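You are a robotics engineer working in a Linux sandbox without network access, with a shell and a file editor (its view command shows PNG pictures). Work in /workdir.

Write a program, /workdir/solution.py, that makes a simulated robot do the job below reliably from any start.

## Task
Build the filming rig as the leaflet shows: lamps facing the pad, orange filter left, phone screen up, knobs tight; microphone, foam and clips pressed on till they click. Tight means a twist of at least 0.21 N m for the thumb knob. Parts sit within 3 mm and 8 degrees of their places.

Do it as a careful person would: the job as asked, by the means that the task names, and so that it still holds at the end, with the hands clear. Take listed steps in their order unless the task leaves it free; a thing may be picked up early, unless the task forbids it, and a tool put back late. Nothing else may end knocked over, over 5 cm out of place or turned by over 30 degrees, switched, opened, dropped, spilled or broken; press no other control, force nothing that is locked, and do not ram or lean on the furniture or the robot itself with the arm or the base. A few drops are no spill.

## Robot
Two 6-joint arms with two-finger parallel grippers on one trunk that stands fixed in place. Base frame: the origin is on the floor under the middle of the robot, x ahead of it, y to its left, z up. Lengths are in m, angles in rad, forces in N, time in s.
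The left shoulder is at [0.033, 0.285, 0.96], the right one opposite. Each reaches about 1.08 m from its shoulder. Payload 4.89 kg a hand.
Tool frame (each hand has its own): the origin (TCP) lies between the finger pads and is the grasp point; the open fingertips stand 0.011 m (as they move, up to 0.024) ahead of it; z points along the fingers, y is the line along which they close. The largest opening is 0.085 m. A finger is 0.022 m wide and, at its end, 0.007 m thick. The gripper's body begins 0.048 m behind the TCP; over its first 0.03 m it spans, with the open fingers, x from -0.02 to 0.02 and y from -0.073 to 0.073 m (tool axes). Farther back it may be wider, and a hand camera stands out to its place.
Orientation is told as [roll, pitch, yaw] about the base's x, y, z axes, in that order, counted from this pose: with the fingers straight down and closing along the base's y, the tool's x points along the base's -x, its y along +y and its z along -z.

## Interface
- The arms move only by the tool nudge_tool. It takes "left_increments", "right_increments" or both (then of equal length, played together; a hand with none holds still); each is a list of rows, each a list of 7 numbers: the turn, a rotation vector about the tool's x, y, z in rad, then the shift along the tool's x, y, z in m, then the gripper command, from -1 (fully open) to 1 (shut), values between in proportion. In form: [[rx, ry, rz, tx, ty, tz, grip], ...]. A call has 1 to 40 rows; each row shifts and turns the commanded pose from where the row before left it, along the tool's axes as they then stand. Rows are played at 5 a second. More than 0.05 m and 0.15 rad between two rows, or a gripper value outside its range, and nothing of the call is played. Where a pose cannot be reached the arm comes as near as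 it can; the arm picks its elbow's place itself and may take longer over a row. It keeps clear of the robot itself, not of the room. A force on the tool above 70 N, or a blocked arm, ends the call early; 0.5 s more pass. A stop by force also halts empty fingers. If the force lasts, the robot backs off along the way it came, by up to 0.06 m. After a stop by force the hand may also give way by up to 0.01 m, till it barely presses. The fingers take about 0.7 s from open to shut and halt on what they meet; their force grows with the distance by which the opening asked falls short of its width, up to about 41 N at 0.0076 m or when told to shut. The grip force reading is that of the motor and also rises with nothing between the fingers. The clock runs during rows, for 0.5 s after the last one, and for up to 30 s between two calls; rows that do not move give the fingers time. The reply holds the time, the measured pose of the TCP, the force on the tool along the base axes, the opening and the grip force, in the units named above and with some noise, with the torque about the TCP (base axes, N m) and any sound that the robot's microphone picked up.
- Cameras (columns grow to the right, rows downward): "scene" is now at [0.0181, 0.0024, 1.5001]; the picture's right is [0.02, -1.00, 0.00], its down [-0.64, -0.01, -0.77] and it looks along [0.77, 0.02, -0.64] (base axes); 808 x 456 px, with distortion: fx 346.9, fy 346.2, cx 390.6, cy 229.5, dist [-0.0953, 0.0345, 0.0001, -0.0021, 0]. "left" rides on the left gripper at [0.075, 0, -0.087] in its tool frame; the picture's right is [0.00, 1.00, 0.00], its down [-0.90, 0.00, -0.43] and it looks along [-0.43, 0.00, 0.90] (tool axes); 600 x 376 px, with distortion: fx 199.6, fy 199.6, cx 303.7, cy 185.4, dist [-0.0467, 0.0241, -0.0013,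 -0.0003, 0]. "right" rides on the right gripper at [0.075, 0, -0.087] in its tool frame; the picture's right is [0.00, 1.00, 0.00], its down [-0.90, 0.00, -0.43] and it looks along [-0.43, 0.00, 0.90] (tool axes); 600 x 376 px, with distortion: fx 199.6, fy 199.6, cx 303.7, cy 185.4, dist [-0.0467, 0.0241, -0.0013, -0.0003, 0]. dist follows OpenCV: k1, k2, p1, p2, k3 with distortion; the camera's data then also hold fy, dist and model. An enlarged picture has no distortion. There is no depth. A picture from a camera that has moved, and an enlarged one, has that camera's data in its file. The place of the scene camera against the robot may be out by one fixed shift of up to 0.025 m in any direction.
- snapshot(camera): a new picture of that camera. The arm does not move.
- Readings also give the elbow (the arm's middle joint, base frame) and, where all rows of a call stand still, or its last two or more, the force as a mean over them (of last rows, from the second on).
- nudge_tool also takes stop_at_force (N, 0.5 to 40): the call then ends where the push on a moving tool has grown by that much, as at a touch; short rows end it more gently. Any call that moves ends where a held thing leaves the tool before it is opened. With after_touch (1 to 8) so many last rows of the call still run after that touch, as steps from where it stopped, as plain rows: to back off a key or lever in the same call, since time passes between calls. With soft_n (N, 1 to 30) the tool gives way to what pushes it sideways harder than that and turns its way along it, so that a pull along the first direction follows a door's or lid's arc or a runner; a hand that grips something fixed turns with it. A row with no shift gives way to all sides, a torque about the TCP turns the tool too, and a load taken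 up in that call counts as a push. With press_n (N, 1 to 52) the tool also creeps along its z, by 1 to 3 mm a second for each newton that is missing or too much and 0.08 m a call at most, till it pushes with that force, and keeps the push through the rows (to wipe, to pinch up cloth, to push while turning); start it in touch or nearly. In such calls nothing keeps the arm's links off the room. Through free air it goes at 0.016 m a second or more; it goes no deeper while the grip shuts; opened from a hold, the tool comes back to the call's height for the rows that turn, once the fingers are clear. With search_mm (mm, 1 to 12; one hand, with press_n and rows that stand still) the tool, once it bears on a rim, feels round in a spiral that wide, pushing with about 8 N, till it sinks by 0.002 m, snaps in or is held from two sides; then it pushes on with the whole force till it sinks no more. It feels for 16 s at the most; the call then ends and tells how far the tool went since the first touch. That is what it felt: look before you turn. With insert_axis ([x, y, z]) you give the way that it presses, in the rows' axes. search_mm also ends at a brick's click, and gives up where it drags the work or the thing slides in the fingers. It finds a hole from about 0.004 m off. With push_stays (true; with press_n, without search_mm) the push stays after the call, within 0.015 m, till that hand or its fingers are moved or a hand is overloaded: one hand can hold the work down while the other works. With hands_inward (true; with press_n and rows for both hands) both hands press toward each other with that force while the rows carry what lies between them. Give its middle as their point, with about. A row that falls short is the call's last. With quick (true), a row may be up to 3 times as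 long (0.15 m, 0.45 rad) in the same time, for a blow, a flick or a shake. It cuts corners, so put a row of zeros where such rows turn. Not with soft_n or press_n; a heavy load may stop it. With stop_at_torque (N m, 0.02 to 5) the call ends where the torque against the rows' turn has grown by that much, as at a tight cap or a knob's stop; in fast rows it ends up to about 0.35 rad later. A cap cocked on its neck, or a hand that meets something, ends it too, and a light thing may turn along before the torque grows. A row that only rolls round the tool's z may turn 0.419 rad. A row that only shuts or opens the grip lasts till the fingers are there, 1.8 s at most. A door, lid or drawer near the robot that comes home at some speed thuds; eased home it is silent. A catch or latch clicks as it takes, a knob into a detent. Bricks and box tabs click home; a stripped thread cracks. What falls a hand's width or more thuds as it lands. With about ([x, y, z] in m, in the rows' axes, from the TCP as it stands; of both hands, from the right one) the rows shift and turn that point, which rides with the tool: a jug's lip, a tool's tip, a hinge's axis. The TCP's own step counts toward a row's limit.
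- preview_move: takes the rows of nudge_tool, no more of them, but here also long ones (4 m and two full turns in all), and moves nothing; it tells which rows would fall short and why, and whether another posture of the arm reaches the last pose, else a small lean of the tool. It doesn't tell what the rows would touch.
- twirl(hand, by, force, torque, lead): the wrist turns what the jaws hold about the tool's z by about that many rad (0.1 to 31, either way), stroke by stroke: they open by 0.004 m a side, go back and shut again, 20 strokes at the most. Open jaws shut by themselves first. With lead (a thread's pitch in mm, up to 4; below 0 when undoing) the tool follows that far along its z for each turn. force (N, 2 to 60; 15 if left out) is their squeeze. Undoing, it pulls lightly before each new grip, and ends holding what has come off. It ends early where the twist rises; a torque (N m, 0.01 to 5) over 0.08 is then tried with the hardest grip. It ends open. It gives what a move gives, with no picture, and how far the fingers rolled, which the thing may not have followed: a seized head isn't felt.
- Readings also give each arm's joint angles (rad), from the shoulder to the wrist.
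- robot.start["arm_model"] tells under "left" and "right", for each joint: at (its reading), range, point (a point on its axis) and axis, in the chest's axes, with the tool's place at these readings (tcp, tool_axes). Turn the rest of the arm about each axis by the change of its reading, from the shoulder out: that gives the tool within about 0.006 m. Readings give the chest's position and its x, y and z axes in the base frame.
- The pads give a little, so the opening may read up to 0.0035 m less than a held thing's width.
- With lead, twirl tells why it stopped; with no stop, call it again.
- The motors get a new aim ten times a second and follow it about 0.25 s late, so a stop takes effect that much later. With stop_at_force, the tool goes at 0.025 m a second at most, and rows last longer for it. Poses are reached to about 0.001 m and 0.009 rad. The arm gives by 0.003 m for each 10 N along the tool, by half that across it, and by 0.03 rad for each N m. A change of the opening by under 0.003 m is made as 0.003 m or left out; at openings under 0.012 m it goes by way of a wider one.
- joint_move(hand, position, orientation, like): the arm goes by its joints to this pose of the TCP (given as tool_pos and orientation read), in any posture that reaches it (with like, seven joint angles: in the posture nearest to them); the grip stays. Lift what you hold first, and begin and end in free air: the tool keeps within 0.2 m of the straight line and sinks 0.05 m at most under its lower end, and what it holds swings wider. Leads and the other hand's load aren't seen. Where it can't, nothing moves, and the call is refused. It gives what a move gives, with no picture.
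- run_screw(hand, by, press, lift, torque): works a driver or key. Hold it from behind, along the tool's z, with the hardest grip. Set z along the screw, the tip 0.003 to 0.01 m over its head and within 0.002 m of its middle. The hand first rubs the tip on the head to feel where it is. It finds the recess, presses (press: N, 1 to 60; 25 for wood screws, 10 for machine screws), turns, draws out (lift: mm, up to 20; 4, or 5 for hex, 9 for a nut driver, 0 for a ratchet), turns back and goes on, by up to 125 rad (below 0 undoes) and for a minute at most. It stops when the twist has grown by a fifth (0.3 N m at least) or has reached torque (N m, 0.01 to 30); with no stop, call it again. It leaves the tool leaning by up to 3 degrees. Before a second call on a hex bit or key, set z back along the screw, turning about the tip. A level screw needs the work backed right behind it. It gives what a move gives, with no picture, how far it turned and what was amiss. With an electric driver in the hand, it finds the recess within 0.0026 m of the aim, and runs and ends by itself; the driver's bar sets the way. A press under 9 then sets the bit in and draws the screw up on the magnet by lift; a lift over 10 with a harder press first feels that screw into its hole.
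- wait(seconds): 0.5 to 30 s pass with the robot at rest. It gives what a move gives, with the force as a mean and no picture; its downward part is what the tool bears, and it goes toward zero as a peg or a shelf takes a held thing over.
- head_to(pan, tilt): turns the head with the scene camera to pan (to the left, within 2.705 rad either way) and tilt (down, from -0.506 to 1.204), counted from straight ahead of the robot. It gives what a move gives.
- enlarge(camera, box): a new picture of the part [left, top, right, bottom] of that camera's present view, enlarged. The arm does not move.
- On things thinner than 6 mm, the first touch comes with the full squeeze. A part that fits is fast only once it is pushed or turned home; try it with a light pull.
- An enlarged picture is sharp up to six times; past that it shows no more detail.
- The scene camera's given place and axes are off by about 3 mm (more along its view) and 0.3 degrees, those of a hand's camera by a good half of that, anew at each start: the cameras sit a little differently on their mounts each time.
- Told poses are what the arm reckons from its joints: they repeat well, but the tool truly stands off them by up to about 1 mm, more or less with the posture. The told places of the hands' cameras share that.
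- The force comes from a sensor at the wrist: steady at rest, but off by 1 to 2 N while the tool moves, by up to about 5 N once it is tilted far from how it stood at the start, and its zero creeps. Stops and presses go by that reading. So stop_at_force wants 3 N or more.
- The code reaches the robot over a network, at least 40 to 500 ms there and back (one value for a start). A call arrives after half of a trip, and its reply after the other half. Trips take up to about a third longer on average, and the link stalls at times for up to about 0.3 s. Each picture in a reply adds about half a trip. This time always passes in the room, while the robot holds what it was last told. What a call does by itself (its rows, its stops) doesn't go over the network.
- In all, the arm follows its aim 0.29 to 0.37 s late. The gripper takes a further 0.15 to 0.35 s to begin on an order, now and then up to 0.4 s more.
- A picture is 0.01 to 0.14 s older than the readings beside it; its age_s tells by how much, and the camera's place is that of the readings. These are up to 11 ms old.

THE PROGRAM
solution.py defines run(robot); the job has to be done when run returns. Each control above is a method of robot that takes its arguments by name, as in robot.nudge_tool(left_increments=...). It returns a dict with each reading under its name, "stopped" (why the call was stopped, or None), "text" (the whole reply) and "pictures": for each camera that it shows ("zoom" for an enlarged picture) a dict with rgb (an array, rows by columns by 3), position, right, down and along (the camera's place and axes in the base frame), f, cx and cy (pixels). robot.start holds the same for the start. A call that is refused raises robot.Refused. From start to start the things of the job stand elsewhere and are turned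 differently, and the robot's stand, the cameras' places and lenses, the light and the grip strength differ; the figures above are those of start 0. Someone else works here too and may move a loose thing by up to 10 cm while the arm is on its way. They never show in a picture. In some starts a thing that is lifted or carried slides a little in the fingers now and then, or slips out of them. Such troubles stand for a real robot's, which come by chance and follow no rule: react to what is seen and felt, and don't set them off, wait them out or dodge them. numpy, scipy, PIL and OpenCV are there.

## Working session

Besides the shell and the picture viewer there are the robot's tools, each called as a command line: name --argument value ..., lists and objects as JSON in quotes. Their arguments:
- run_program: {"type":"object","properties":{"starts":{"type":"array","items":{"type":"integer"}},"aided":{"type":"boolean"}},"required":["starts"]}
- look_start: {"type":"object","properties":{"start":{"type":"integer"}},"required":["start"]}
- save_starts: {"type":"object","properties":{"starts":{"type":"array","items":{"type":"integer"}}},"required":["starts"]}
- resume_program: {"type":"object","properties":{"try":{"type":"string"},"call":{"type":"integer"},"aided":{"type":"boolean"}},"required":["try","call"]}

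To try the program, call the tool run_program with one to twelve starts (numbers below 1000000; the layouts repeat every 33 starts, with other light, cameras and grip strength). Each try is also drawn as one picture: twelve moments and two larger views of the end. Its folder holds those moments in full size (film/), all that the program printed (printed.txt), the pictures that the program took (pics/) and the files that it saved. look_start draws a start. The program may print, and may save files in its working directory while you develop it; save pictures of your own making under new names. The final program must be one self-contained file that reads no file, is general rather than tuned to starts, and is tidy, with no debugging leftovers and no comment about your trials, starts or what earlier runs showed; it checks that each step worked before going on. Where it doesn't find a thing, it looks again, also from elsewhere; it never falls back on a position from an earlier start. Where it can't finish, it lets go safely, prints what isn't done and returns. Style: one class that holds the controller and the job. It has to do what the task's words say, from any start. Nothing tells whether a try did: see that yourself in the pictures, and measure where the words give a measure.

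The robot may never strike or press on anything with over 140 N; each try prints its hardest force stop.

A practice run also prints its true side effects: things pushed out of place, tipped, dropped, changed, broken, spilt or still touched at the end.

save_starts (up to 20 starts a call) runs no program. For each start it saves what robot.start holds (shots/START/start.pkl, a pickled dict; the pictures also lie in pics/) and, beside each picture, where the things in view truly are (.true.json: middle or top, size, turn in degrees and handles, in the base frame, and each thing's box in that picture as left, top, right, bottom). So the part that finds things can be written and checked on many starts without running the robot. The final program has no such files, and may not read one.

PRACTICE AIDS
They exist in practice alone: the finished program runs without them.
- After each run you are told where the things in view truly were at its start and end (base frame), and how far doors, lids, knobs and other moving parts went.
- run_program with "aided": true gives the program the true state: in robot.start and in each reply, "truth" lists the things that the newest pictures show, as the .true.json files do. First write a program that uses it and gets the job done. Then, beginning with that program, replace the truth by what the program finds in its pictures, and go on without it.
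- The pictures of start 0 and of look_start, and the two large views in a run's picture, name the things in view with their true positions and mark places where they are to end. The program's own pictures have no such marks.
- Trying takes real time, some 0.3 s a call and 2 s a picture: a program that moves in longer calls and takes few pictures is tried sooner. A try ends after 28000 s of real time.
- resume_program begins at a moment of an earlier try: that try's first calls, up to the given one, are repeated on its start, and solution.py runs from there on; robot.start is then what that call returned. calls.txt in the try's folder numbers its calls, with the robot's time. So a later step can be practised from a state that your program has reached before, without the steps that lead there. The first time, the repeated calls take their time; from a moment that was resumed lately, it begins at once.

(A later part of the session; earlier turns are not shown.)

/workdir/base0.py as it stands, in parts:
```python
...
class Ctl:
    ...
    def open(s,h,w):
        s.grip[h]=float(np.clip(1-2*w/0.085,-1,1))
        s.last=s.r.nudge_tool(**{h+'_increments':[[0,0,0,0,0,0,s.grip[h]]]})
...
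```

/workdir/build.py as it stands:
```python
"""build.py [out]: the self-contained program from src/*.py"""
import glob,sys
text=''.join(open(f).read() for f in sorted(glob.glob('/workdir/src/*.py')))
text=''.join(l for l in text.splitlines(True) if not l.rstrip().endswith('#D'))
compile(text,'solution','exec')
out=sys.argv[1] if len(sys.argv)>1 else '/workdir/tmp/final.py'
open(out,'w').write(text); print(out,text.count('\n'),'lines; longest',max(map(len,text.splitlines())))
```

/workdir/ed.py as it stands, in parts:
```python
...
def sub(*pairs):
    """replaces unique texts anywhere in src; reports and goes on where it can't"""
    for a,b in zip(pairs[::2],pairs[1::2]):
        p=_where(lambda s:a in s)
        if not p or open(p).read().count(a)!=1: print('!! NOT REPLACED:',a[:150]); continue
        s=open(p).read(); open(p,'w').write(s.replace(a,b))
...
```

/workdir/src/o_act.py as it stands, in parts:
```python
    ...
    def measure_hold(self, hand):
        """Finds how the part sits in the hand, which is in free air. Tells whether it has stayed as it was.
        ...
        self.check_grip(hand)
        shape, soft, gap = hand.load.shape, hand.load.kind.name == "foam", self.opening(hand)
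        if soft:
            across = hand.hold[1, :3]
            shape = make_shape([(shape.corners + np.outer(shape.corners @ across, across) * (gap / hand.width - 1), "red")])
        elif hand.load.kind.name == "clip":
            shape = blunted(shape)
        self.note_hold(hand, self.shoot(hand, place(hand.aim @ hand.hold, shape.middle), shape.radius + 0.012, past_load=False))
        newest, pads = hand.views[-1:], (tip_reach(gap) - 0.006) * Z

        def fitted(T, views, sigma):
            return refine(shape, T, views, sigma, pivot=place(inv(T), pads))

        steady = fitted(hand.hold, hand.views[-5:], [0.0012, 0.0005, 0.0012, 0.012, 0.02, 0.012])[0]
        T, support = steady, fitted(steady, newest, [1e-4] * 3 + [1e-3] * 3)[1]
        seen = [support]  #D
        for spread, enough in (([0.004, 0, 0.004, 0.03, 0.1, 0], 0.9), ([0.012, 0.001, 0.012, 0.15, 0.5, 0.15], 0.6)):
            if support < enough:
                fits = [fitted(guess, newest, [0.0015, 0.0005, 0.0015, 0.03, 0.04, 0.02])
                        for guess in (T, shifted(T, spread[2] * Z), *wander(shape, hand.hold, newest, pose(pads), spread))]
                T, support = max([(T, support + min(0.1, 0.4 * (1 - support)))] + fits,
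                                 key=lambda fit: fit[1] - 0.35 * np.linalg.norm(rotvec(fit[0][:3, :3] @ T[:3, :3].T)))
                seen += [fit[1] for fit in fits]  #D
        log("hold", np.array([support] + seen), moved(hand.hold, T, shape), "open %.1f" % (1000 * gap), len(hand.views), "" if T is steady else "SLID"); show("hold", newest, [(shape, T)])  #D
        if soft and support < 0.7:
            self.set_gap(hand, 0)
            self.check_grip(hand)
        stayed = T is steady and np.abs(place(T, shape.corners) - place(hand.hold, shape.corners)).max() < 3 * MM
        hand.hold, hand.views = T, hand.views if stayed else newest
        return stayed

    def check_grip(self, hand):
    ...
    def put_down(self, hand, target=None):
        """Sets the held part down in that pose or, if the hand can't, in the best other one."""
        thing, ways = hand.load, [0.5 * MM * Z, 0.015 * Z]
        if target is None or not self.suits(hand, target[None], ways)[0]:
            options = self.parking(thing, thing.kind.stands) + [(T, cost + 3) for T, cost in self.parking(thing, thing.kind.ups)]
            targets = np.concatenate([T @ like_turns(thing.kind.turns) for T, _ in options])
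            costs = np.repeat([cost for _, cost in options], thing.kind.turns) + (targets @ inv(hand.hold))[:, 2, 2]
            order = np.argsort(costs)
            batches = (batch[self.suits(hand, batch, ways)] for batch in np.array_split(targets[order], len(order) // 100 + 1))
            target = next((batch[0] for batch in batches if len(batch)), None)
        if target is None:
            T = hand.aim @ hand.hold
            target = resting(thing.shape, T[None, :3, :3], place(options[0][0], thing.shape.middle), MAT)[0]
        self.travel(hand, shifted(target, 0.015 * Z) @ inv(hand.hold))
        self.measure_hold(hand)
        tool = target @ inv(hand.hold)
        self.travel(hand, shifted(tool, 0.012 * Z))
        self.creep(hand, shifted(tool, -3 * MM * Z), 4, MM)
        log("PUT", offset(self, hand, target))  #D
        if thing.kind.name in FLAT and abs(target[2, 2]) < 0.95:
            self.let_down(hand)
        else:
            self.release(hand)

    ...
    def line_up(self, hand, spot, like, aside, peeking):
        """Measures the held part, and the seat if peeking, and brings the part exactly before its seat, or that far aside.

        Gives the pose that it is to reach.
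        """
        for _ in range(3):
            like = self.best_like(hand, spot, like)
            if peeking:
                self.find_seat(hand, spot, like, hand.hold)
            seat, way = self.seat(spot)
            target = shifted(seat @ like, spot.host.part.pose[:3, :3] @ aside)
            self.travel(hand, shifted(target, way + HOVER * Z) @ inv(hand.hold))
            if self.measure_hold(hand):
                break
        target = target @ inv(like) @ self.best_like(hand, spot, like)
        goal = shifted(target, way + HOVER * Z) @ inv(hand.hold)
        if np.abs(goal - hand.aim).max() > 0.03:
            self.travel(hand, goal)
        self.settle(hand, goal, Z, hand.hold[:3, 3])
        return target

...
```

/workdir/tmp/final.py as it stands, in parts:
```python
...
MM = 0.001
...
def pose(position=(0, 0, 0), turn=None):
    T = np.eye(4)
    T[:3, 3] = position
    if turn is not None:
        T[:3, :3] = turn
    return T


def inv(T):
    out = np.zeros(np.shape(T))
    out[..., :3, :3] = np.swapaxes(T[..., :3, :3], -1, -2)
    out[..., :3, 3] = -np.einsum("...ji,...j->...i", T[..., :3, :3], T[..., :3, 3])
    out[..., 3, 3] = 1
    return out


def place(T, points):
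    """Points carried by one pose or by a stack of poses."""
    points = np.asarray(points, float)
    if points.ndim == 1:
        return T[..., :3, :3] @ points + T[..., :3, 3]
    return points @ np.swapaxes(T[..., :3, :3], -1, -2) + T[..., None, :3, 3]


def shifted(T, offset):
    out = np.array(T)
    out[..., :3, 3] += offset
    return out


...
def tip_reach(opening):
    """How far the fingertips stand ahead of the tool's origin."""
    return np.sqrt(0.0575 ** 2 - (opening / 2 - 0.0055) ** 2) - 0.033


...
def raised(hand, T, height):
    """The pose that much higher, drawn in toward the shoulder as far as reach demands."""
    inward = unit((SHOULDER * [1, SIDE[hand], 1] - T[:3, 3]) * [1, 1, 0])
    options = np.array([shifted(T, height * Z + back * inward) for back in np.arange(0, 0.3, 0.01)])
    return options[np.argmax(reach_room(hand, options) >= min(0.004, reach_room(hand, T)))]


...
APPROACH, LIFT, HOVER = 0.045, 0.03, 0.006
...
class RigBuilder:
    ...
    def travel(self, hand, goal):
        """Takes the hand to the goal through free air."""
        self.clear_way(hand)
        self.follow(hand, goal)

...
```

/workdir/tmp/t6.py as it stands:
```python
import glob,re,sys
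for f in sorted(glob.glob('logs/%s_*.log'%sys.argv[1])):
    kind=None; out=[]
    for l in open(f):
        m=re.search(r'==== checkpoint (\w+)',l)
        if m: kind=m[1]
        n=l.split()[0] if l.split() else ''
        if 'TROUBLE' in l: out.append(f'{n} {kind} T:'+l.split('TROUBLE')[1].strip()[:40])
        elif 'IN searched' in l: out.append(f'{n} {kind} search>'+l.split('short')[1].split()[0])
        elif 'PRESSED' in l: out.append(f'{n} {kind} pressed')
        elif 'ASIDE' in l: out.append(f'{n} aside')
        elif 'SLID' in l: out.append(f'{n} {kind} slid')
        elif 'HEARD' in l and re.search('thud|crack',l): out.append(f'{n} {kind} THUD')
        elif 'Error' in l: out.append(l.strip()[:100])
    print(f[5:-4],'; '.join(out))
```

```bash
cd /workdir && export OMP_NUM_THREADS=1 PYTHONPATH=.:$PYTHONPATH; cp -r src src_bak_038; python build.py tmp/fallback_038.py; sed -n '/    def slide_in/,/    def misfit/p' src/o_act.py | head -125; cat ed.py
```

```text
tmp/fallback_038.py 2209 lines; longest 130
    def slide_in(self, hand, spot, target):
        """Moves the held part into its seat, and feels around for it if it is stopped at the mouth. Tells whether it got in."""
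        way, tool, lamp, clicks = self.seat(spot)[1], target @ inv(hand.hold), spot.kind == "lamp", self.clicks
        slack = spot.slack if lamp else max(spot.slack, 0.3 * way[2])

        def short():
            return ((self.measured(hand) @ hand.hold)[:3, 3] - target[:3, 3]) @ unit(way)

        hand.retreat, hand.views = [shifted(tool, way), shifted(tool, way + HOVER * Z)], []
        if lamp:
            touched = not self.creep(hand, shifted(hand.aim, -(HOVER + 4 * MM) * Z), 4, MM) and self.reply["stopped"]
            log("DOWN", bool(touched), offset(self, hand, target))  #D
            if not touched or self.measured(hand)[2, 3] > tool[2, 3] + 3 * MM:
                del hand.retreat[0]
                return False
            tool[2, 3] = hand.retreat[0][2, 3] = hand.aim[2, 3] - 0.4 * MM
            self.play(hand, hand.retreat[:1], 3)
        self.creep(hand, shifted(tool, -0.008 * unit(way)), 8 if lamp else 6, 1.3 * MM)
        log("IN", "short %.1f" % (1000 * short()), offset(self, hand, target))  #D
        if short() > slack and self.clicks == clicks:
            self.play(hand, [], 1, press_n=10, search_mm=3, insert_axis=(-unit(way) @ hand.aim[:3, :3]).tolist())
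            log("IN searched", "short %.1f" % (1000 * short()), offset(self, hand, target))  #D
            if spot.host.kind == "lamp":
                spot.host.fast = spot.host.part.pressed = False
        hand.retreat[0] = shifted(hand.aim, way - (short() - MM) * unit(way))
        on_top = lamp and self.measured(hand)[2, 3] > tool[2, 3] + 3 * MM
        return self.clicks > clicks or -0.012 < short() < slack and not on_top

    def insert(self, hand, spot, like):
        """Guides the held part into its seat. Where that fails, it measures anew, and then tries a little to each side."""
        for attempt, aside in enumerate(1.3 * MM * np.array([0 * Z, 0 * Z, X, -X, Y, -Y])):
            if self.slide_in(hand, spot, self.line_up(hand, spot, like, aside, attempt or spot.kind not in LOFTY)):
                return
            self.draw_back(hand)
            if not self.measure_hold(hand):
                self.creep(hand, raised(hand.name, hand.aim, LIFT), 15, 0.004)
        self.put_down(hand)
        raise self.trouble("it does not go in", look=False)

    def push(self, hand, force, out=Z):
        """Presses against that direction with that force, and eases off again."""
        self.creep(hand, shifted(hand.aim, -force * 0.7 * MM * out), force, MM)
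        log("PUSHED", force, self.reading(hand, "ft_force"))  #D
        self.play(hand, line(hand.aim, self.measured(hand), 0.003))

    def press_home(self, thing, spot, force):
        """Presses a part that stands in its seat further in, with the shut fingers of the hand that can do it more upright."""
        out, balls = unit(self.seat(spot)[1]), hand_balls(0)
        point = place(thing.pose, thing.shape.high * Z) if out[2] > 0.5 else place(thing.pose, 0.022 * Z) + 0.031 * out
        hands = sorted(self.hands.values(), key=lambda hand: np.linalg.norm(hand.aim[:3, 3] - point))
        for tilt, hand in product(np.radians([0, 15, -15, 30, -30, 45, -45]), hands):
            tools = np.array([pose(point, rot(yaw * Z) @ rot(tilt * Y) @ DOWN) for yaw in np.radians(np.arange(0, 360, 15))])
            tools = tools @ pose(-tip_reach(0) * Z - 0.008 * np.sign(tilt) * X)
            tools = tools[reach_room(hand.name, shifted(tools, 0.015 * out)) > 0.002]
            tools = tools[np.minimum(self.clearance(hand, tools, balls, self.obstacles(thing)),
                                     self.clearance(hand, shifted(tools, 0.004 * out), balls)) > 2 * MM]
            if len(tools):
                break
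        else:
            raise self.trouble("the fingers can't get at it")
        tool = tools[np.abs(tools - hand.aim).sum((1, 2)).argmin()]
        self.clear_way(hand)
        self.set_gap(hand, 0)
        self.travel(hand, shifted(tool, 0.015 * out))
        hand.retreat = [hand.aim, shifted(hand.aim, 0.015 * Z)]
        self.creep(hand, shifted(tool, -0.015 * out), 5, 1.3 * MM)
        self.push(hand, force, out)
        log("PRESSED", spot.name, 1000 * (self.measured(hand) - tool)[:3, 3] @ out)  #D
        self.draw_back(hand)
        self.relocate(thing, shifted(thing.pose, -(self.misfit(spot, thing, thing.pose)[0] @ out) * out))

    def stroke(self, hand, knob):
        """The longest turn that the hand can give the knob with little tilt, as tool poses around its rim's middle."""
        rim, best = pose(place(knob.pose, KNOB_RIM)), []
        for tilt in np.radians([0, 10, -10, 20, -20, 30, -30, 40, -40, 50, -50]):
            grip = pose(turn=rot(tilt * Y) @ DOWN) @ pose((6 * MM - tip_reach(0.032)) * Z)
            poses = np.array([pose(turn=rot(-yaw * Z)) @ grip for yaw in np.arange(0, 4 * np.pi, STROKE_STEP)])
            free = np.min([reach_room(hand.name, rim @ poses @ pose(-back * Z)) for back in (0, APPROACH)], 0) > 0.004
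            free &= self.clearance(hand, rim @ poses, hand_balls(KNOB_GAP), self.obstacles(knob)) > MM
            ends = np.flatnonzero(np.r_[True, ~free, True])
            longest = np.diff(ends).argmax()
            arc = poses[ends[longest]:ends[longest + 1] - 1]
            if len(arc) > len(best) and len(best) < 14:
                best = arc[max(0, len(arc) // 2 - 15):][:31]
        return best

    def twist(self, hand, knob):
        """The torque on the tool about the knob's axis."""
        lever = self.measured(hand)[:3, 3] - knob.pose[:3, 3]
        return (self.reading(hand, "ft_torque") + np.cross(lever, self.reading(hand, "ft_force")))[2]

    def drift(self, hand, knob, poses):
        """How the twist that the wrist reads changes along a stroke with open jaws, as a tilted tool swings round."""
        marks, readings = np.arange(0, len(poses), 2 + len(poses) // 16), [self.twist(hand, knob)]
        for last, mark in zip(marks, marks[1:]):
            self.play(hand, poses[last + 1:mark + 1])
            readings.append(self.twist(hand, knob))
        self.play(hand, poses[:marks[-1]][::-1])
        curve = np.polyval(np.polyfit(marks, readings, 2), np.arange(len(poses)))
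        log("  drift", np.array(readings), curve[marks])  #D
        return curve - curve[0]

    def tighten(self, knob):
        """Runs a knob that sits on its stud down stroke by stroke, and turns it on in small steps till it is tight."""
        hand, arc = max(((hand, self.stroke(hand, knob)) for hand in self.hands.values()),
                        key=lambda pair: len(pair[1]) and min(len(pair[1]), 14) - 5 * pair[1][0][2, 2] + 0.01 * len(pair[1]))
        if len(arc) < 5:
            raise self.trouble("the hand has no room to turn it")
        log("stroke", hand.name, len(arc), np.degrees(angle(arc[0][:3, 2], -Z)))  #D
        self.clear_way(hand)
        self.set_gap(hand, KNOB_GAP)
        self.travel(hand, pose(place(knob.pose, KNOB_RIM)) @ arc[0] @ pose(-APPROACH * Z))
        turned, seen, snug, drift = 0.0, -np.inf, False, None
        while turned < 3 * THREAD:
            if turned > seen + 6:
                view, seen = self.shoot(hand, place(knob.pose, knob.shape.middle), 0.025), turned
                T, support = refine(knob.shape, knob.pose, [view], [0.001, 0.001, 0.002, 0.005, 0.005, 1e-4], self.others(knob))
                log("knob", "turned %.1f support %.2f" % (turned, support), moved(knob.pose, T, knob.shape), 1000 * T[:3, 3]); show("knob", [view], [(knob.shape, T)])  #D
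                if support < 0.5:
                    raise self.trouble("it is not on its stud")
                knob.pose = T
            poses, done = pose(place(knob.pose, KNOB_RIM)) @ arc, 0
            hand.retreat = [poses[0] @ pose(-APPROACH * Z)]
            self.settle(hand, poses[0], -poses[0][:3, 2], within=0.6 * MM)
            drift = self.drift(hand, knob, poses) if drift is None else drift
import re,glob
def _where(test):
    hits=[p for p in sorted(glob.glob('/workdir/src/*.py')) if test(open(p).read())]
    return hits[0] if len(hits)==1 else None
def sub(*pairs):
    """replaces unique texts anywhere in src; reports and goes on where it can't"""
    for a,b in zip(pairs[::2],pairs[1::2]):
        p=_where(lambda s:a in s)
        if not p or open(p).read().count(a)!=1: print('!! NOT REPLACED:',a[:150]); continue
        s=open(p).read(); open(p,'w').write(s.replace(a,b))
def fn(name,text):
    """replaces the function or method of that name"""
    pat=r'(?m)^( *)def '+name+r'\('; p=_where(lambda s:re.search(pat,s))
    if not p: print('!! NO FUNCTION',name); return
    s=open(p).read(); m=re.search(pat,s)
    e=re.search(r'\n\n+(?= {0,%d}\S)'%len(m[1]),s[m.end():])
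    end=m.end()+e.start() if e else len(s.rstrip('\n'))
    open(p,'w').write(s[:m.start()]+text.strip('\n')+s[end:] if text.strip() else s[:m.start()]+s[end:].lstrip('\n'))
```

```bash
cd /workdir && sed -n '/^def raised/,/^def swing/p' src/d_arm.py; sed -n '/^def reach_room/,/^def /p' src/d_arm.py
```

```text
def raised(hand, T, height):
    """The pose that much higher, drawn in toward the shoulder as far as reach demands."""
    inward = unit((SHOULDER * [1, SIDE[hand], 1] - T[:3, 3]) * [1, 1, 0])
    options = np.array([shifted(T, height * Z + back * inward) for back in np.arange(0, 0.3, 0.01)])
    return options[np.argmax(reach_room(hand, options) >= min(0.004, reach_room(hand, T)))]


def gap_to(shape, T, points, radii, far=0.05):
    """The distance of each ball from a thing, counted up to far."""
    local = place(inv(T), points)
    gaps = np.linalg.norm(np.maximum(np.maximum(shape.low - local, local - shape.high), 0), axis=-1) - radii
    near = gaps < far
    outside = np.concatenate([depths(shape, batch).min(-1) for batch in np.array_split(local[near], near.sum() // 2000 + 1)])
    exact = outside - np.broadcast_to(radii, gaps.shape)[near]
    gaps[near] = np.where(outside > 0, np.maximum(exact, gaps[near]), exact)
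    return np.minimum(gaps, far)
def reach_room(hand, T):
    """How far tool poses are from the limits of the arm, in m or its like (below zero: beyond)."""
    q, stretch = joints_of(hand, T)
    return np.min([0.812 - stretch, stretch - 0.3, 0.15 * (3.0 - np.abs(q[..., 5])),
                   0.15 * (1.2 - np.abs(q[..., 4] - np.pi / 2))], 0)


def tip_reach(opening):
```

```bash
cd /workdir && export OMP_NUM_THREADS=1 PYTHONPATH=.:$PYTHONPATH; cat > tmp/e.py <<'E'
from ed import *
sub('''        T, support = steady, fitted(steady, newest, [1e-4] * 3 + [1e-3] * 3)[1]
''','''        stayed = np.abs(place(steady, shape.corners) - place(hand.hold, shape.corners)).max() < 3 * MM
        T, support = (steady, fitted(steady, newest, [1e-4] * 3 + [1e-3] * 3)[1]) if stayed else fitted(steady, newest, free)
''',
'''        newest, pads = hand.views[-1:], (tip_reach(gap) - 0.006) * Z
''','''        newest, pads, free = hand.views[-1:], (tip_reach(gap) - 0.006) * Z, [0.0015, 0.0005, 0.0015, 0.03, 0.04, 0.02]
''',
'''                fits = [fitted(guess, newest, [0.0015, 0.0005, 0.0015, 0.03, 0.04, 0.02])
''','''                fits = [fitted(guess, newest, free)
''',
'''        stayed = T is steady and np.abs(place(T, shape.corners) - place(hand.hold, shape.corners)).max() < 3 * MM
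        hand.hold, hand.views = T, hand.views if stayed else newest
        return stayed
''','''        hand.hold, hand.views = T, hand.views if T is steady else newest
        return T is steady

    def carry(self, hand, tool):
        """Takes the hand with its part to that pose. Tells whether the part has stayed as it was between the fingers."""
        self.travel(hand, tool)
        return self.measure_hold(hand)
''',
'''        self.travel(hand, shifted(target, 0.015 * Z) @ inv(hand.hold))
        self.measure_hold(hand)
''','''        self.carry(hand, shifted(target, 0.015 * Z) @ inv(hand.hold))
''',
'''            self.travel(hand, shifted(target, way + HOVER * Z) @ inv(hand.hold))
            if self.measure_hold(hand):
                break
''','''            before = shifted(target, way + HOVER * Z)
            if (self.carry(hand, raised(hand.name, before @ inv(hand.hold), 2 * HOVER))
                    and self.carry(hand, before @ inv(hand.hold))):
                break
''',
'''        """Measures the held part, and the seat if peeking, and brings the part exactly before its seat, or that far aside.

        Gives the pose that it is to reach.
''','''        """Measures the held part, and the seat if peeking, and brings the part exactly before its seat, or that far aside.

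        It halts a little higher first, in case the part has slid down on the way. Gives the pose that the part is to reach.
''')
E
python tmp/e.py; python build.py; python tmp/unused.py; sed -n '/    def measure_hold/,/    def check_grip/p' src/o_act.py
```

```text
/workdir/tmp/final.py 2214 lines; longest 130
meth __init__
fn run
arg window self
arg aloft self
arg seat self
undefined []
    def measure_hold(self, hand):
        """Finds how the part sits in the hand, which is in free air. Tells whether it has stayed as it was.

        It may have slid and turned between the pads. If not, the earlier pictures with their other backgrounds count too.
        """
        self.check_grip(hand)
        shape, soft, gap = hand.load.shape, hand.load.kind.name == "foam", self.opening(hand)
        if soft:
            across = hand.hold[1, :3]
            shape = make_shape([(shape.corners + np.outer(shape.corners @ across, across) * (gap / hand.width - 1), "red")])
        elif hand.load.kind.name == "clip":
            shape = blunted(shape)
        self.note_hold(hand, self.shoot(hand, place(hand.aim @ hand.hold, shape.middle), shape.radius + 0.012, past_load=False))
        newest, pads, free = hand.views[-1:], (tip_reach(gap) - 0.006) * Z, [0.0015, 0.0005, 0.0015, 0.03, 0.04, 0.02]

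        def fitted(T, views, sigma):
            return refine(shape, T, views, sigma, pivot=place(inv(T), pads))

        steady = fitted(hand.hold, hand.views[-5:], [0.0012, 0.0005, 0.0012, 0.012, 0.02, 0.012])[0]
        stayed = np.abs(place(steady, shape.corners) - place(hand.hold, shape.corners)).max() < 3 * MM
        T, support = (steady, fitted(steady, newest, [1e-4] * 3 + [1e-3] * 3)[1]) if stayed else fitted(steady, newest, free)
        seen = [support]  #D
        for spread, enough in (([0.004, 0, 0.004, 0.03, 0.1, 0], 0.9), ([0.012, 0.001, 0.012, 0.15, 0.5, 0.15], 0.6)):
            if support < enough:
                fits = [fitted(guess, newest, free)
                        for guess in (T, shifted(T, spread[2] * Z), *wander(shape, hand.hold, newest, pose(pads), spread))]
                T, support = max([(T, support + min(0.1, 0.4 * (1 - support)))] + fits,
                                 key=lambda fit: fit[1] - 0.35 * np.linalg.norm(rotvec(fit[0][:3, :3] @ T[:3, :3].T)))
                seen += [fit[1] for fit in fits]  #D
        log("hold", np.array([support] + seen), moved(hand.hold, T, shape), "open %.1f" % (1000 * gap), len(hand.views), "" if T is steady else "SLID"); show("hold", newest, [(shape, T)])  #D
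        if soft and support < 0.7:
            self.set_gap(hand, 0)
            self.check_grip(hand)
        hand.hold, hand.views = T, hand.views if T is steady else newest
        return T is steady

    def carry(self, hand, tool):
        """Takes the hand with its part to that pose. Tells whether the part has stayed as it was between the fingers."""
        self.travel(hand, tool)
        return self.measure_hold(hand)

    def check_grip(self, hand):
```

run_program --starts '[180,184,185,186,187,188,189,158]'

```text
start 180: the program ran to its end; ended at 2261 s after 933 calls; force stops 0; side effects: none; picture: runs/039_start180/film.png
truly, at the start (base frame, m): rig base middle [0.798, 0.137, 0.76], turned 175.0 degrees; linen stage pad middle [0.862, 0.456, 0.754], turned -84.0 degrees; shoe lamp middle [0.648, 0.325, 0.772], turned 147.0 degrees; lamp battery middle [0.635, 0.435, 0.767], turned 135.0 degrees; orange lamp filter middle [0.74, 0.431, 0.774], turned -86.0 degrees; rig upright middle [0.9, 0.356, 0.834], turned -86.0 degrees; shoe lamp middle [0.67, -0.128, 0.772], turned 121.0 degrees; lamp battery middle [0.76, -0.096, 0.767], turned -83.0 degrees; blue lamp filter middle [0.76, -0.141, 0.774], turned -87.0 degrees; rig upright middle [0.91, -0.047, 0.834], turned -87.0 degrees; phone bridge middle [0.705, 0.538, 0.754], turned -173.0 degrees; phone middle [0.751, -0.246, 0.76], turned 3.0 degrees; microphone middle [0.911, -0.237, 0.792], turned -87.0 degrees; foam windshield middle [0.676, -0.057, 0.765], turned 135.0 degrees; thumb knob middle [0.734, 0.342, 0.757], turned 34.0 degrees; phone clip middle [0.807, 0.331, 0.753], turned -18.0 degrees
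truly, at the end (base frame, m): rig base middle [0.798, 0.137, 0.76], turned 175.0 degrees; linen stage pad middle [0.798, 0.147, 0.756], turned -5.0 degrees; shoe lamp middle [0.717, 0.194, 0.774], turned -5.0 degrees; lamp battery middle [0.711, 0.194, 0.794], turned -4.0 degrees; orange lamp filter middle [0.875, 0.18, 0.788], turned 175.0 degrees; rig upright middle [0.905, 0.097, 0.836], turned 173.0 degrees; shoe lamp middle [0.887, 0.179, 0.774], turned 175.0 degrees; lamp battery middle [0.893, 0.179, 0.794], turned -5.0 degrees; blue lamp filter middle [0.728, 0.193, 0.788], turned 175.0 degrees; rig upright middle [0.685, 0.116, 0.836], turned -6.0 degrees; phone bridge middle [0.796, 0.108, 0.906], turned 175.0 degrees; phone middle [0.796, 0.108, 0.912], turned 175.0 degrees; microphone middle [0.737, 0.078, 0.794], turned 74.0 degrees; foam windshield middle [0.737, 0.078, 0.837], turned -71.0 degrees; thumb knob middle [0.685, 0.116, 0.917], turned 134.0 degrees; phone clip middle [0.836, 0.104, 0.913], turned -5.0 degrees
The rig is built.

start 184: the program ran to its end; ended at 2295 s after 904 calls; force stops 0; side effects: none; picture: runs/039_start184/film.png
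truly, at the start (base frame, m): rig base middle [0.81, 0.16, 0.76], turned -90.0 degrees; linen stage pad middle [0.917, 0.565, 0.754], turned 10.0 degrees; shoe lamp middle [0.67, 0.37, 0.772], turned -96.0 degrees; lamp battery middle [0.627, 0.412, 0.767], turned -79.0 degrees; orange lamp filter middle [0.745, 0.45, 0.774], turned -90.0 degrees; rig upright middle [0.9, 0.365, 0.834], turned -90.0 degrees; shoe lamp middle [0.681, 0.052, 0.76], turned -9.0 degrees; lamp battery middle [0.903, -0.313, 0.745], turned 40.0 degrees; blue lamp filter middle [0.745, -0.13, 0.774], turned -90.0 degrees; rig upright middle [0.9, -0.045, 0.834], turned -90.0 degrees; phone bridge middle [0.71, 0.564, 0.754], turned -24.0 degrees; phone middle [0.73, -0.235, 0.76], turned 0.0 degrees; microphone middle [0.89, -0.235, 0.792], turned -90.0 degrees; foam windshield middle [0.728, -0.159, 0.765], turned 0.0 degrees; thumb knob middle [0.75, 0.37, 0.757], turned -90.0 degrees; phone clip middle [0.84, 0.347, 0.753], turned -164.0 degrees
truly, at the end (base frame, m): rig base middle [0.81, 0.16, 0.76], turned -90.0 degrees; linen stage pad middle [0.8, 0.16, 0.756], turned 90.0 degrees; shoe lamp middle [0.76, 0.074, 0.774], turned 90.0 degrees; lamp battery middle [0.76, 0.25, 0.794], turned -90.0 degrees; orange lamp filter middle [0.761, 0.232, 0.788], turned 90.0 degrees; rig upright middle [0.84, 0.27, 0.836], turned -92.0 degrees; shoe lamp middle [0.76, 0.244, 0.774], turned -90.0 degrees; lamp battery middle [0.761, 0.069, 0.794], turned -90.0 degrees; blue lamp filter middle [0.761, 0.086, 0.788], turned -90.0 degrees; rig upright middle [0.84, 0.05, 0.836], turned -91.0 degrees; phone bridge middle [0.84, 0.159, 0.906], turned -90.0 degrees; phone middle [0.84,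 0.159, 0.912], turned 90.0 degrees; microphone middle [0.874, 0.105, 0.794], turned -152.0 degrees; foam windshield middle [0.874, 0.105, 0.837], turned 153.0 degrees; thumb knob middle [0.84, 0.27, 0.917], turned 73.0 degrees; phone clip middle [0.84, 0.199, 0.913], turned 90.0 degrees
The rig is built.

start 185: the program ran to its end; ended at 2062 s after 838 calls; force stops 0; side effects: none; picture: runs/039_start185/film.png
truly, at the start (base frame, m): rig base middle [0.81, 0.06, 0.76], turned -90.0 degrees; linen stage pad middle [0.88, 0.36, 0.754], turned -92.0 degrees; shoe lamp middle [0.638, 0.326, 0.772], turned -160.0 degrees; lamp battery middle [0.664, 0.477, 0.767], turned -24.0 degrees; orange lamp filter middle [0.756, 0.351, 0.774], turned -94.0 degrees; rig upright middle [0.905, 0.256, 0.834], turned -94.0 degrees; shoe lamp middle [0.687, -0.208, 0.772], turned -147.0 degrees; lamp battery middle [0.776, -0.195, 0.767], turned -23.0 degrees; blue lamp filter middle [0.745, -0.23, 0.774], turned -90.0 degrees; rig upright middle [0.9, -0.145, 0.834], turned -90.0 degrees; phone bridge middle [0.85, 0.459, 0.754], turned -14.0 degrees; phone middle [0.73, -0.335, 0.76], turned 0.0 degrees; microphone middle [0.89, -0.335, 0.792], turned -90.0 degrees; foam windshield middle [0.89, -0.415, 0.755], turned -9.0 degrees; thumb knob middle [0.732, 0.278, 0.757], turned 139.0 degrees; phone clip middle [0.649, 0.232, 0.753], turned -43.0 degrees
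truly, at the end (base frame, m): rig base middle [0.81, 0.06, 0.76], turned -90.0 degrees; linen stage pad middle [0.8, 0.06, 0.756], turned -90.0 degrees; shoe lamp middle [0.76, 0.145, 0.774], turned -90.0 degrees; lamp battery middle [0.761, 0.151, 0.794], turned 90.0 degrees; orange lamp filter middle [0.76, 0.133, 0.788], turned 90.0 degrees; rig upright middle [0.84, 0.17, 0.836], turned -92.0 degrees; shoe lamp middle [0.76, -0.025, 0.774], turned 90.0 degrees; lamp battery middle [0.761, -0.032, 0.794], turned 90.0 degrees; blue lamp filter middle [0.76, -0.013, 0.788], turned -90.0 degrees; rig upright middle [0.84, -0.05, 0.836], turned -2.0 degrees; phone bridge middle [0.841, 0.059, 0.906], turned 90.0 degrees; phone middle [0.84, 0.059, 0.912], turned -90.0 degrees; microphone middle [0.874, 0.005, 0.794], turned -76.0 degrees; foam windshield middle [0.874, 0.005, 0.837], turned 98.0 degrees; thumb knob middle [0.84, 0.17, 0.917], turned -10.0 degrees; phone clip middle [0.84, 0.099, 0.913], turned -90.0 degrees
The rig is built.

start 186: the program ran to its end; ended at 1852 s after 793 calls; force stops 0; side effects: none; picture: runs/039_start186/film.png
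truly, at the start (base frame, m): rig base middle [0.763, -0.043, 0.76], turned -14.0 degrees; linen stage pad middle [0.894, 0.243, 0.754], turned 84.0 degrees; shoe lamp middle [0.616, 0.13, 0.764], turned 83.0 degrees; lamp battery middle [0.838, 0.156, 0.767], turned -177.0 degrees; orange lamp filter middle [0.756, 0.248, 0.774], turned -92.0 degrees; rig upright middle [0.908, 0.158, 0.834], turned -92.0 degrees; shoe lamp middle [0.644, -0.236, 0.772], turned 13.0 degrees; lamp battery middle [0.761, -0.167, 0.745], turned -177.0 degrees; blue lamp filter middle [0.745, -0.33, 0.774], turned -90.0 degrees; rig upright middle [0.9, -0.245, 0.834], turned -90.0 degrees; phone bridge middle [0.795, 0.361, 0.764], turned -2.0 degrees; phone middle [0.73, -0.435, 0.76], turned 0.0 degrees; microphone middle [0.89, -0.435, 0.792], turned -90.0 degrees; foam windshield middle [0.83, -0.455, 0.765], turned 119.0 degrees; thumb knob middle [0.691, 0.162, 0.757], turned -80.0 degrees; phone clip middle [0.65, 0.296, 0.753], turned 109.0 degrees
truly, at the end (base frame, m): rig base middle [0.763, -0.043, 0.76], turned -14.0 degrees; linen stage pad middle [0.761, -0.053, 0.756], turned -14.0 degrees; shoe lamp middle [0.669, -0.07, 0.774], turned -14.0 degrees; lamp battery middle [0.662, -0.069, 0.794], turned 166.0 degrees; orange lamp filter middle [0.68, -0.074, 0.788], turned 166.0 degrees; rig upright middle [0.877, -0.041, 0.836], turned -106.0 degrees; shoe lamp middle [0.834, -0.112, 0.774], turned 166.0 degrees; lamp battery middle [0.84, -0.113, 0.794], turned 166.0 degrees; blue lamp filter middle [0.823, -0.109, 0.788], turned -14.0 degrees; rig upright middle [0.664, 0.013, 0.836], turned -105.0 degrees; phone bridge middle [0.772, -0.014, 0.906], turned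 -14.0 degrees; phone middle [0.772, -0.014, 0.912], turned 166.0 degrees; microphone middle [0.832, 0.005, 0.794], turned -104.0 degrees; foam windshield middle [0.832, 0.005, 0.837], turned 122.0 degrees; thumb knob middle [0.664, 0.013, 0.917], turned 94.0 degrees; phone clip middle [0.733, -0.004, 0.913], turned -14.0 degrees
The rig is built.

start 187: the program ran to its end; ended at 2123 s after 771 calls; force stops 0; side effects: none; picture: runs/039_start187/film.png
truly, at the start (base frame, m): rig base middle [0.774, -0.044, 0.76], turned -90.0 degrees; linen stage pad middle [0.868, 0.267, 0.754], turned -88.0 degrees; shoe lamp middle [0.667, 0.15, 0.772], turned -59.0 degrees; lamp battery middle [0.626, 0.245, 0.767], turned -75.0 degrees; orange lamp filter middle [0.745, 0.25, 0.774], turned -90.0 degrees; rig upright middle [0.9, 0.165, 0.834], turned -90.0 degrees; shoe lamp middle [0.642, -0.256, 0.772], turned -1.0 degrees; lamp battery middle [0.818, -0.516, 0.745], turned 10.0 degrees; blue lamp filter middle [0.745, -0.33, 0.774], turned -90.0 degrees; rig upright middle [0.9, -0.245, 0.834], turned -90.0 degrees; phone bridge middle [0.901, 0.371, 0.754], turned -156.0 degrees; phone middle [0.73, -0.435, 0.76], turned 0.0 degrees; microphone middle [0.89, -0.435, 0.792], turned -90.0 degrees; foam windshield middle [0.891, -0.499, 0.761], turned -36.0 degrees; thumb knob middle [0.742, 0.189, 0.757], turned 81.0 degrees; phone clip middle [0.63, 0.315, 0.753], turned -58.0 degrees
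truly, at the end (base frame, m): rig base middle [0.774, -0.044, 0.76], turned -90.0 degrees; linen stage pad middle [0.764, -0.045, 0.756], turned 90.0 degrees; shoe lamp middle [0.724, 0.041, 0.774], turned -90.0 degrees; lamp battery middle [0.724, 0.047, 0.794], turned 89.0 degrees; orange lamp filter middle [0.724, 0.029, 0.788], turned 90.0 degrees; rig upright middle [0.804, 0.065, 0.836], turned -91.0 degrees; shoe lamp middle [0.724, -0.129, 0.774], turned 90.0 degrees; lamp battery middle [0.724, -0.135, 0.794], turned -90.0 degrees; blue lamp filter middle [0.724, -0.118, 0.788], turned -90.0 degrees; rig upright middle [0.803, -0.154, 0.836], turned 179.0 degrees; phone bridge middle [0.804, -0.045, 0.906], turned 90.0 degrees; phone middle [0.804, -0.044, 0.912], turned -90.0 degrees; microphone middle [0.837, -0.099, 0.794], turned -140.0 degrees; foam windshield middle [0.837, -0.099, 0.837], turned -104.0 degrees; thumb knob middle [0.804, 0.065, 0.917], turned -111.0 degrees; phone clip middle [0.804, -0.005, 0.913], turned 90.0 degrees
The rig is built.

start 188: the program ran to its end; ended at 2226 s after 830 calls; force stops 0; side effects: none; picture: runs/039_start188/film.png
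truly, at the start (base frame, m): rig base middle [0.796, 0.061, 0.76], turned -2.0 degrees; linen stage pad middle [0.868, 0.367, 0.754], turned -88.0 degrees; shoe lamp middle [0.685, 0.304, 0.772], turned 126.0 degrees; lamp battery middle [0.685, 0.216, 0.759], turned -84.0 degrees; orange lamp filter middle [0.745, 0.35, 0.774], turned -90.0 degrees; rig upright middle [0.9, 0.265, 0.834], turned -90.0 degrees; shoe lamp middle [0.678, -0.059, 0.76], turned -22.0 degrees; lamp battery middle [0.631, -0.304, 0.767], turned 76.0 degrees; blue lamp filter middle [0.745, -0.23, 0.774], turned -90.0 degrees; rig upright middle [0.9, -0.145, 0.834], turned -90.0 degrees; phone bridge middle [0.78, 0.464, 0.764], turned 0.0 degrees; phone middle [0.73, -0.335, 0.76], turned 0.0 degrees; microphone middle [0.89, -0.335, 0.792], turned -90.0 degrees; foam windshield middle [0.826, -0.068, 0.755], turned -15.0 degrees; thumb knob middle [0.769, 0.251, 0.757], turned 80.0 degrees; phone clip middle [0.852, 0.253, 0.753], turned -174.0 degrees
truly, at the end (base frame, m): rig base middle [0.796, 0.061, 0.76], turned -2.0 degrees; linen stage pad middle [0.795, 0.052, 0.756], turned 178.0 degrees; shoe lamp middle [0.879, 0.009, 0.774], turned 178.0 degrees; lamp battery middle [0.885, 0.009, 0.794], turned 178.0 degrees; orange lamp filter middle [0.722, 0.013, 0.788], turned 179.0 degrees; rig upright middle [0.907, 0.088, 0.836], turned 177.0 degrees; shoe lamp middle [0.71, 0.014, 0.774], turned -2.0 degrees; lamp battery middle [0.704, 0.014, 0.794], turned -2.0 degrees; blue lamp filter middle [0.867, 0.01, 0.788], turned 178.0 degrees; rig upright middle [0.686, 0.094, 0.836], turned 87.0 degrees; phone bridge middle [0.797, 0.091, 0.906], turned -2.0 degrees; phone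 middle [0.796, 0.092, 0.912], turned -2.0 degrees; microphone middle [0.853, 0.124, 0.794], turned -73.0 degrees; foam windshield middle [0.853, 0.124, 0.837], turned 122.0 degrees; thumb knob middle [0.686, 0.094, 0.917], turned -153.0 degrees; phone clip middle [0.837, 0.09, 0.913], turned 178.0 degrees
The rig is built.

start 189: the program ran to its end; ended at 1873 s after 774 calls; force stops 0; side effects: none; picture: runs/039_start189/film.png
truly, at the start (base frame, m): rig base middle [0.788, 0.095, 0.76], turned 14.0 degrees; linen stage pad middle [0.868, 0.417, 0.754], turned -88.0 degrees; shoe lamp middle [0.649, 0.306, 0.772], turned 108.0 degrees; lamp battery middle [0.718, 0.345, 0.767], turned -20.0 degrees; orange lamp filter middle [0.745, 0.4, 0.774], turned -90.0 degrees; rig upright middle [0.9, 0.315, 0.834], turned -90.0 degrees; shoe lamp middle [0.66, -0.137, 0.772], turned -92.0 degrees; lamp battery middle [0.63, -0.321, 0.767], turned 100.0 degrees; blue lamp filter middle [0.745, -0.182, 0.774], turned -93.0 degrees; rig upright middle [0.904, -0.105, 0.834], turned -93.0 degrees; phone bridge middle [0.819, 0.532, 0.761], turned -3.0 degrees; phone middle [0.724, -0.286, 0.76], turned -3.0 degrees; microphone middle [0.884, -0.294, 0.792], turned -93.0 degrees; foam windshield middle [0.771, -0.091, 0.765], turned 167.0 degrees; thumb knob middle [0.746, 0.29, 0.757], turned 145.0 degrees; phone clip middle [0.824, 0.266, 0.753], turned 67.0 degrees
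truly, at the end (base frame, m): rig base middle [0.788, 0.095, 0.76], turned 14.0 degrees; linen stage pad middle [0.79, 0.086, 0.756], turned -166.0 degrees; shoe lamp middle [0.883, 0.068, 0.774], turned -166.0 degrees; lamp battery middle [0.889, 0.069, 0.794], turned 14.0 degrees; orange lamp filter middle [0.729, 0.029, 0.788], turned -166.0 degrees; rig upright middle [0.887, 0.151, 0.836], turned -77.0 degrees; shoe lamp middle [0.718, 0.026, 0.774], turned 14.0 degrees; lamp battery middle [0.712, 0.025, 0.794], turned 14.0 degrees; blue lamp filter middle [0.871, 0.065, 0.788], turned 14.0 degrees; rig upright middle [0.674, 0.097, 0.836], turned -167.0 degrees; phone bridge middle [0.78, 0.124, 0.906], turned 15.0 degrees; phone middle [0.78, 0.124, 0.912], turned 14.0 degrees; microphone middle [0.825, 0.171, 0.794], turned -175.0 degrees; foam windshield middle [0.825, 0.171, 0.837], turned 98.0 degrees; thumb knob middle [0.887, 0.151, 0.917], turned -3.0 degrees; phone clip middle [0.819, 0.134, 0.913], turned -166.0 degrees
The rig is built.

start 158: the program ran to its end; ended at 2584 s after 1072 calls; force stops 0; side effects: none; picture: runs/039_start158/film.png
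truly, at the start (base frame, m): rig base middle [0.911, 0.163, 0.76], turned -86.0 degrees; linen stage pad middle [0.968, 0.467, 0.754], turned -88.0 degrees; shoe lamp middle [0.753, 0.417, 0.772], turned 49.0 degrees; lamp battery middle [0.787, 0.29, 0.745], turned 5.0 degrees; orange lamp filter middle [0.845, 0.45, 0.774], turned -90.0 degrees; rig upright middle [1.0, 0.365, 0.834], turned -90.0 degrees; shoe lamp middle [0.782, -0.08, 0.772], turned -141.0 degrees; lamp battery middle [0.693, -0.173, 0.745], turned -5.0 degrees; blue lamp filter middle [0.845, -0.13, 0.774], turned -90.0 degrees; rig upright middle [1.0, -0.045, 0.834], turned -90.0 degrees; phone bridge middle [0.948, 0.578, 0.754], turned -34.0 degrees; phone middle [0.83, -0.235, 0.76], turned 0.0 degrees; microphone middle [0.99, -0.235, 0.792], turned -90.0 degrees; foam windshield middle [0.952, -0.324, 0.755], turned -11.0 degrees; thumb knob middle [0.865, 0.396, 0.757], turned 111.0 degrees; phone clip middle [0.951, 0.399, 0.757], turned -91.0 degrees
truly, at the end (base frame, m): rig base middle [0.911, 0.163, 0.76], turned -86.0 degrees; linen stage pad middle [0.901, 0.162, 0.756], turned -86.0 degrees; shoe lamp middle [0.855, 0.244, 0.774], turned -86.0 degrees; lamp battery middle [0.855, 0.251, 0.794], turned -86.0 degrees; orange lamp filter middle [0.856, 0.232, 0.788], turned 94.0 degrees; rig upright middle [0.933, 0.274, 0.836], turned -87.0 degrees; shoe lamp middle [0.867, 0.075, 0.774], turned 94.0 degrees; lamp battery middle [0.868, 0.069, 0.794], turned -86.0 degrees; blue lamp filter middle [0.867, 0.087, 0.788], turned -86.0 degrees; rig upright middle [0.949, 0.056, 0.836], turned -87.0 degrees; phone bridge middle [0.941, 0.165, 0.906], turned -85.0 degrees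; phone middle [0.94, 0.166, 0.912], turned -85.0 degrees; microphone middle [0.978, 0.113, 0.794], turned -15.0 degrees; foam windshield middle [0.978, 0.113, 0.837], turned 23.0 degrees; thumb knob middle [0.933, 0.274, 0.917], turned 44.0 degrees; phone clip middle [0.937, 0.205, 0.913], turned -86.0 degrees
The rig is built.
```

```bash
cd /workdir && export OMP_NUM_THREADS=1 PYTHONPATH=.:$PYTHONPATH && python tmp/t6.py 039; cat > tmp/t10.py <<'E'
"""plain plays (no options) that end with a notable force or a miss"""
import re,sys,glob,numpy as np
for run in sys.argv[1:]:
  for f in sorted(glob.glob(f'/workdir/logs/{run}_*.log')):
    out=[];last={};ctx='';lines=open(f).read().split('\n')
    for i,l in enumerate(lines):
        m=re.match(r'\s*(\d+)\s+\d+ +(\w+) (.*)',l)
        if not m: continue
        if m[2] in('PLAN','stroke'): ctx=m[2]+' '+m[3][:22]
        p=re.match(r'(\w+) (\d+) (\{.*\}) miss \[(.*?)\] \[(.*?)\] F \[(.*?)\]',m[3]) if m[2]=='play' else None
        if p:
            F=np.array(p[6].split(),float); miss=np.array(p[4].split(),float)
            if p[3]=='{}' and int(p[2])>4 and not ctx.startswith('stroke') and np.linalg.norm(F)>6.5 and np.linalg.norm(miss)>1.5:
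                out.append(f'   {m[1]} {ctx} n={p[2]} miss {miss} F {F}')
    if out: print(f[-16:]); print('\n'.join(out))
E
python tmp/t10.py 036 037 038 039
```

```text
039_start158 110 foam T:it slipped in the fingers; 126 foam search>7.5; 128 foam slid; 135 foam slid; 136 foam T:it slipped out of the fingers
039_start180 45 base T:it is not where it was; 128 microphone slid; 198 lamp slid; 326 orange slid; 458 bridge THUD; 459 bridge T:it slipped out of the fingers; 517 bridge slid; 844 phone slid
039_start184 85 microphone slid; 250 battery slid; 256 battery slid; 262 battery slid; 347 upright T:it slipped in the fingers; 355 upright slid; 359 upright T:it slipped out of the fingers; 431 upright slid; 627 knob T:it is not where it was
039_start185 110 foam slid; 124 foam search>-1.5; 332 upright slid; 401 bridge T:it slipped out of the fingers; 698 phone T:it slipped out of the fingers
039_start186 
039_start187 189 lamp slid; 229 battery slid; 550 knob slid; 665 phone slid; 731 clip slid
039_start188 80 microphone slid; 187 lamp slid
039_start189 86 microphone slid; 94 microphone slid; 102 microphone slid; 403 bridge T:no grip serves; 407 bridge T:no grip serves
038_start180.log
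   58 PLAN pad 0.91 left True til n=5 miss [ 5.  -8.6  5.8] F [ 14.2 -22.9   9.3]
038_start181.log
   182 PLAN left lamp 0.08 left Tr n=12 miss [0.6 0.3 4.4] F [0.3 1.6 7.3]
   184 PLAN left lamp 0.08 left Tr n=11 miss [ 1.2 -0.5 11.4] F [-4.9  2.4 31.8]
```

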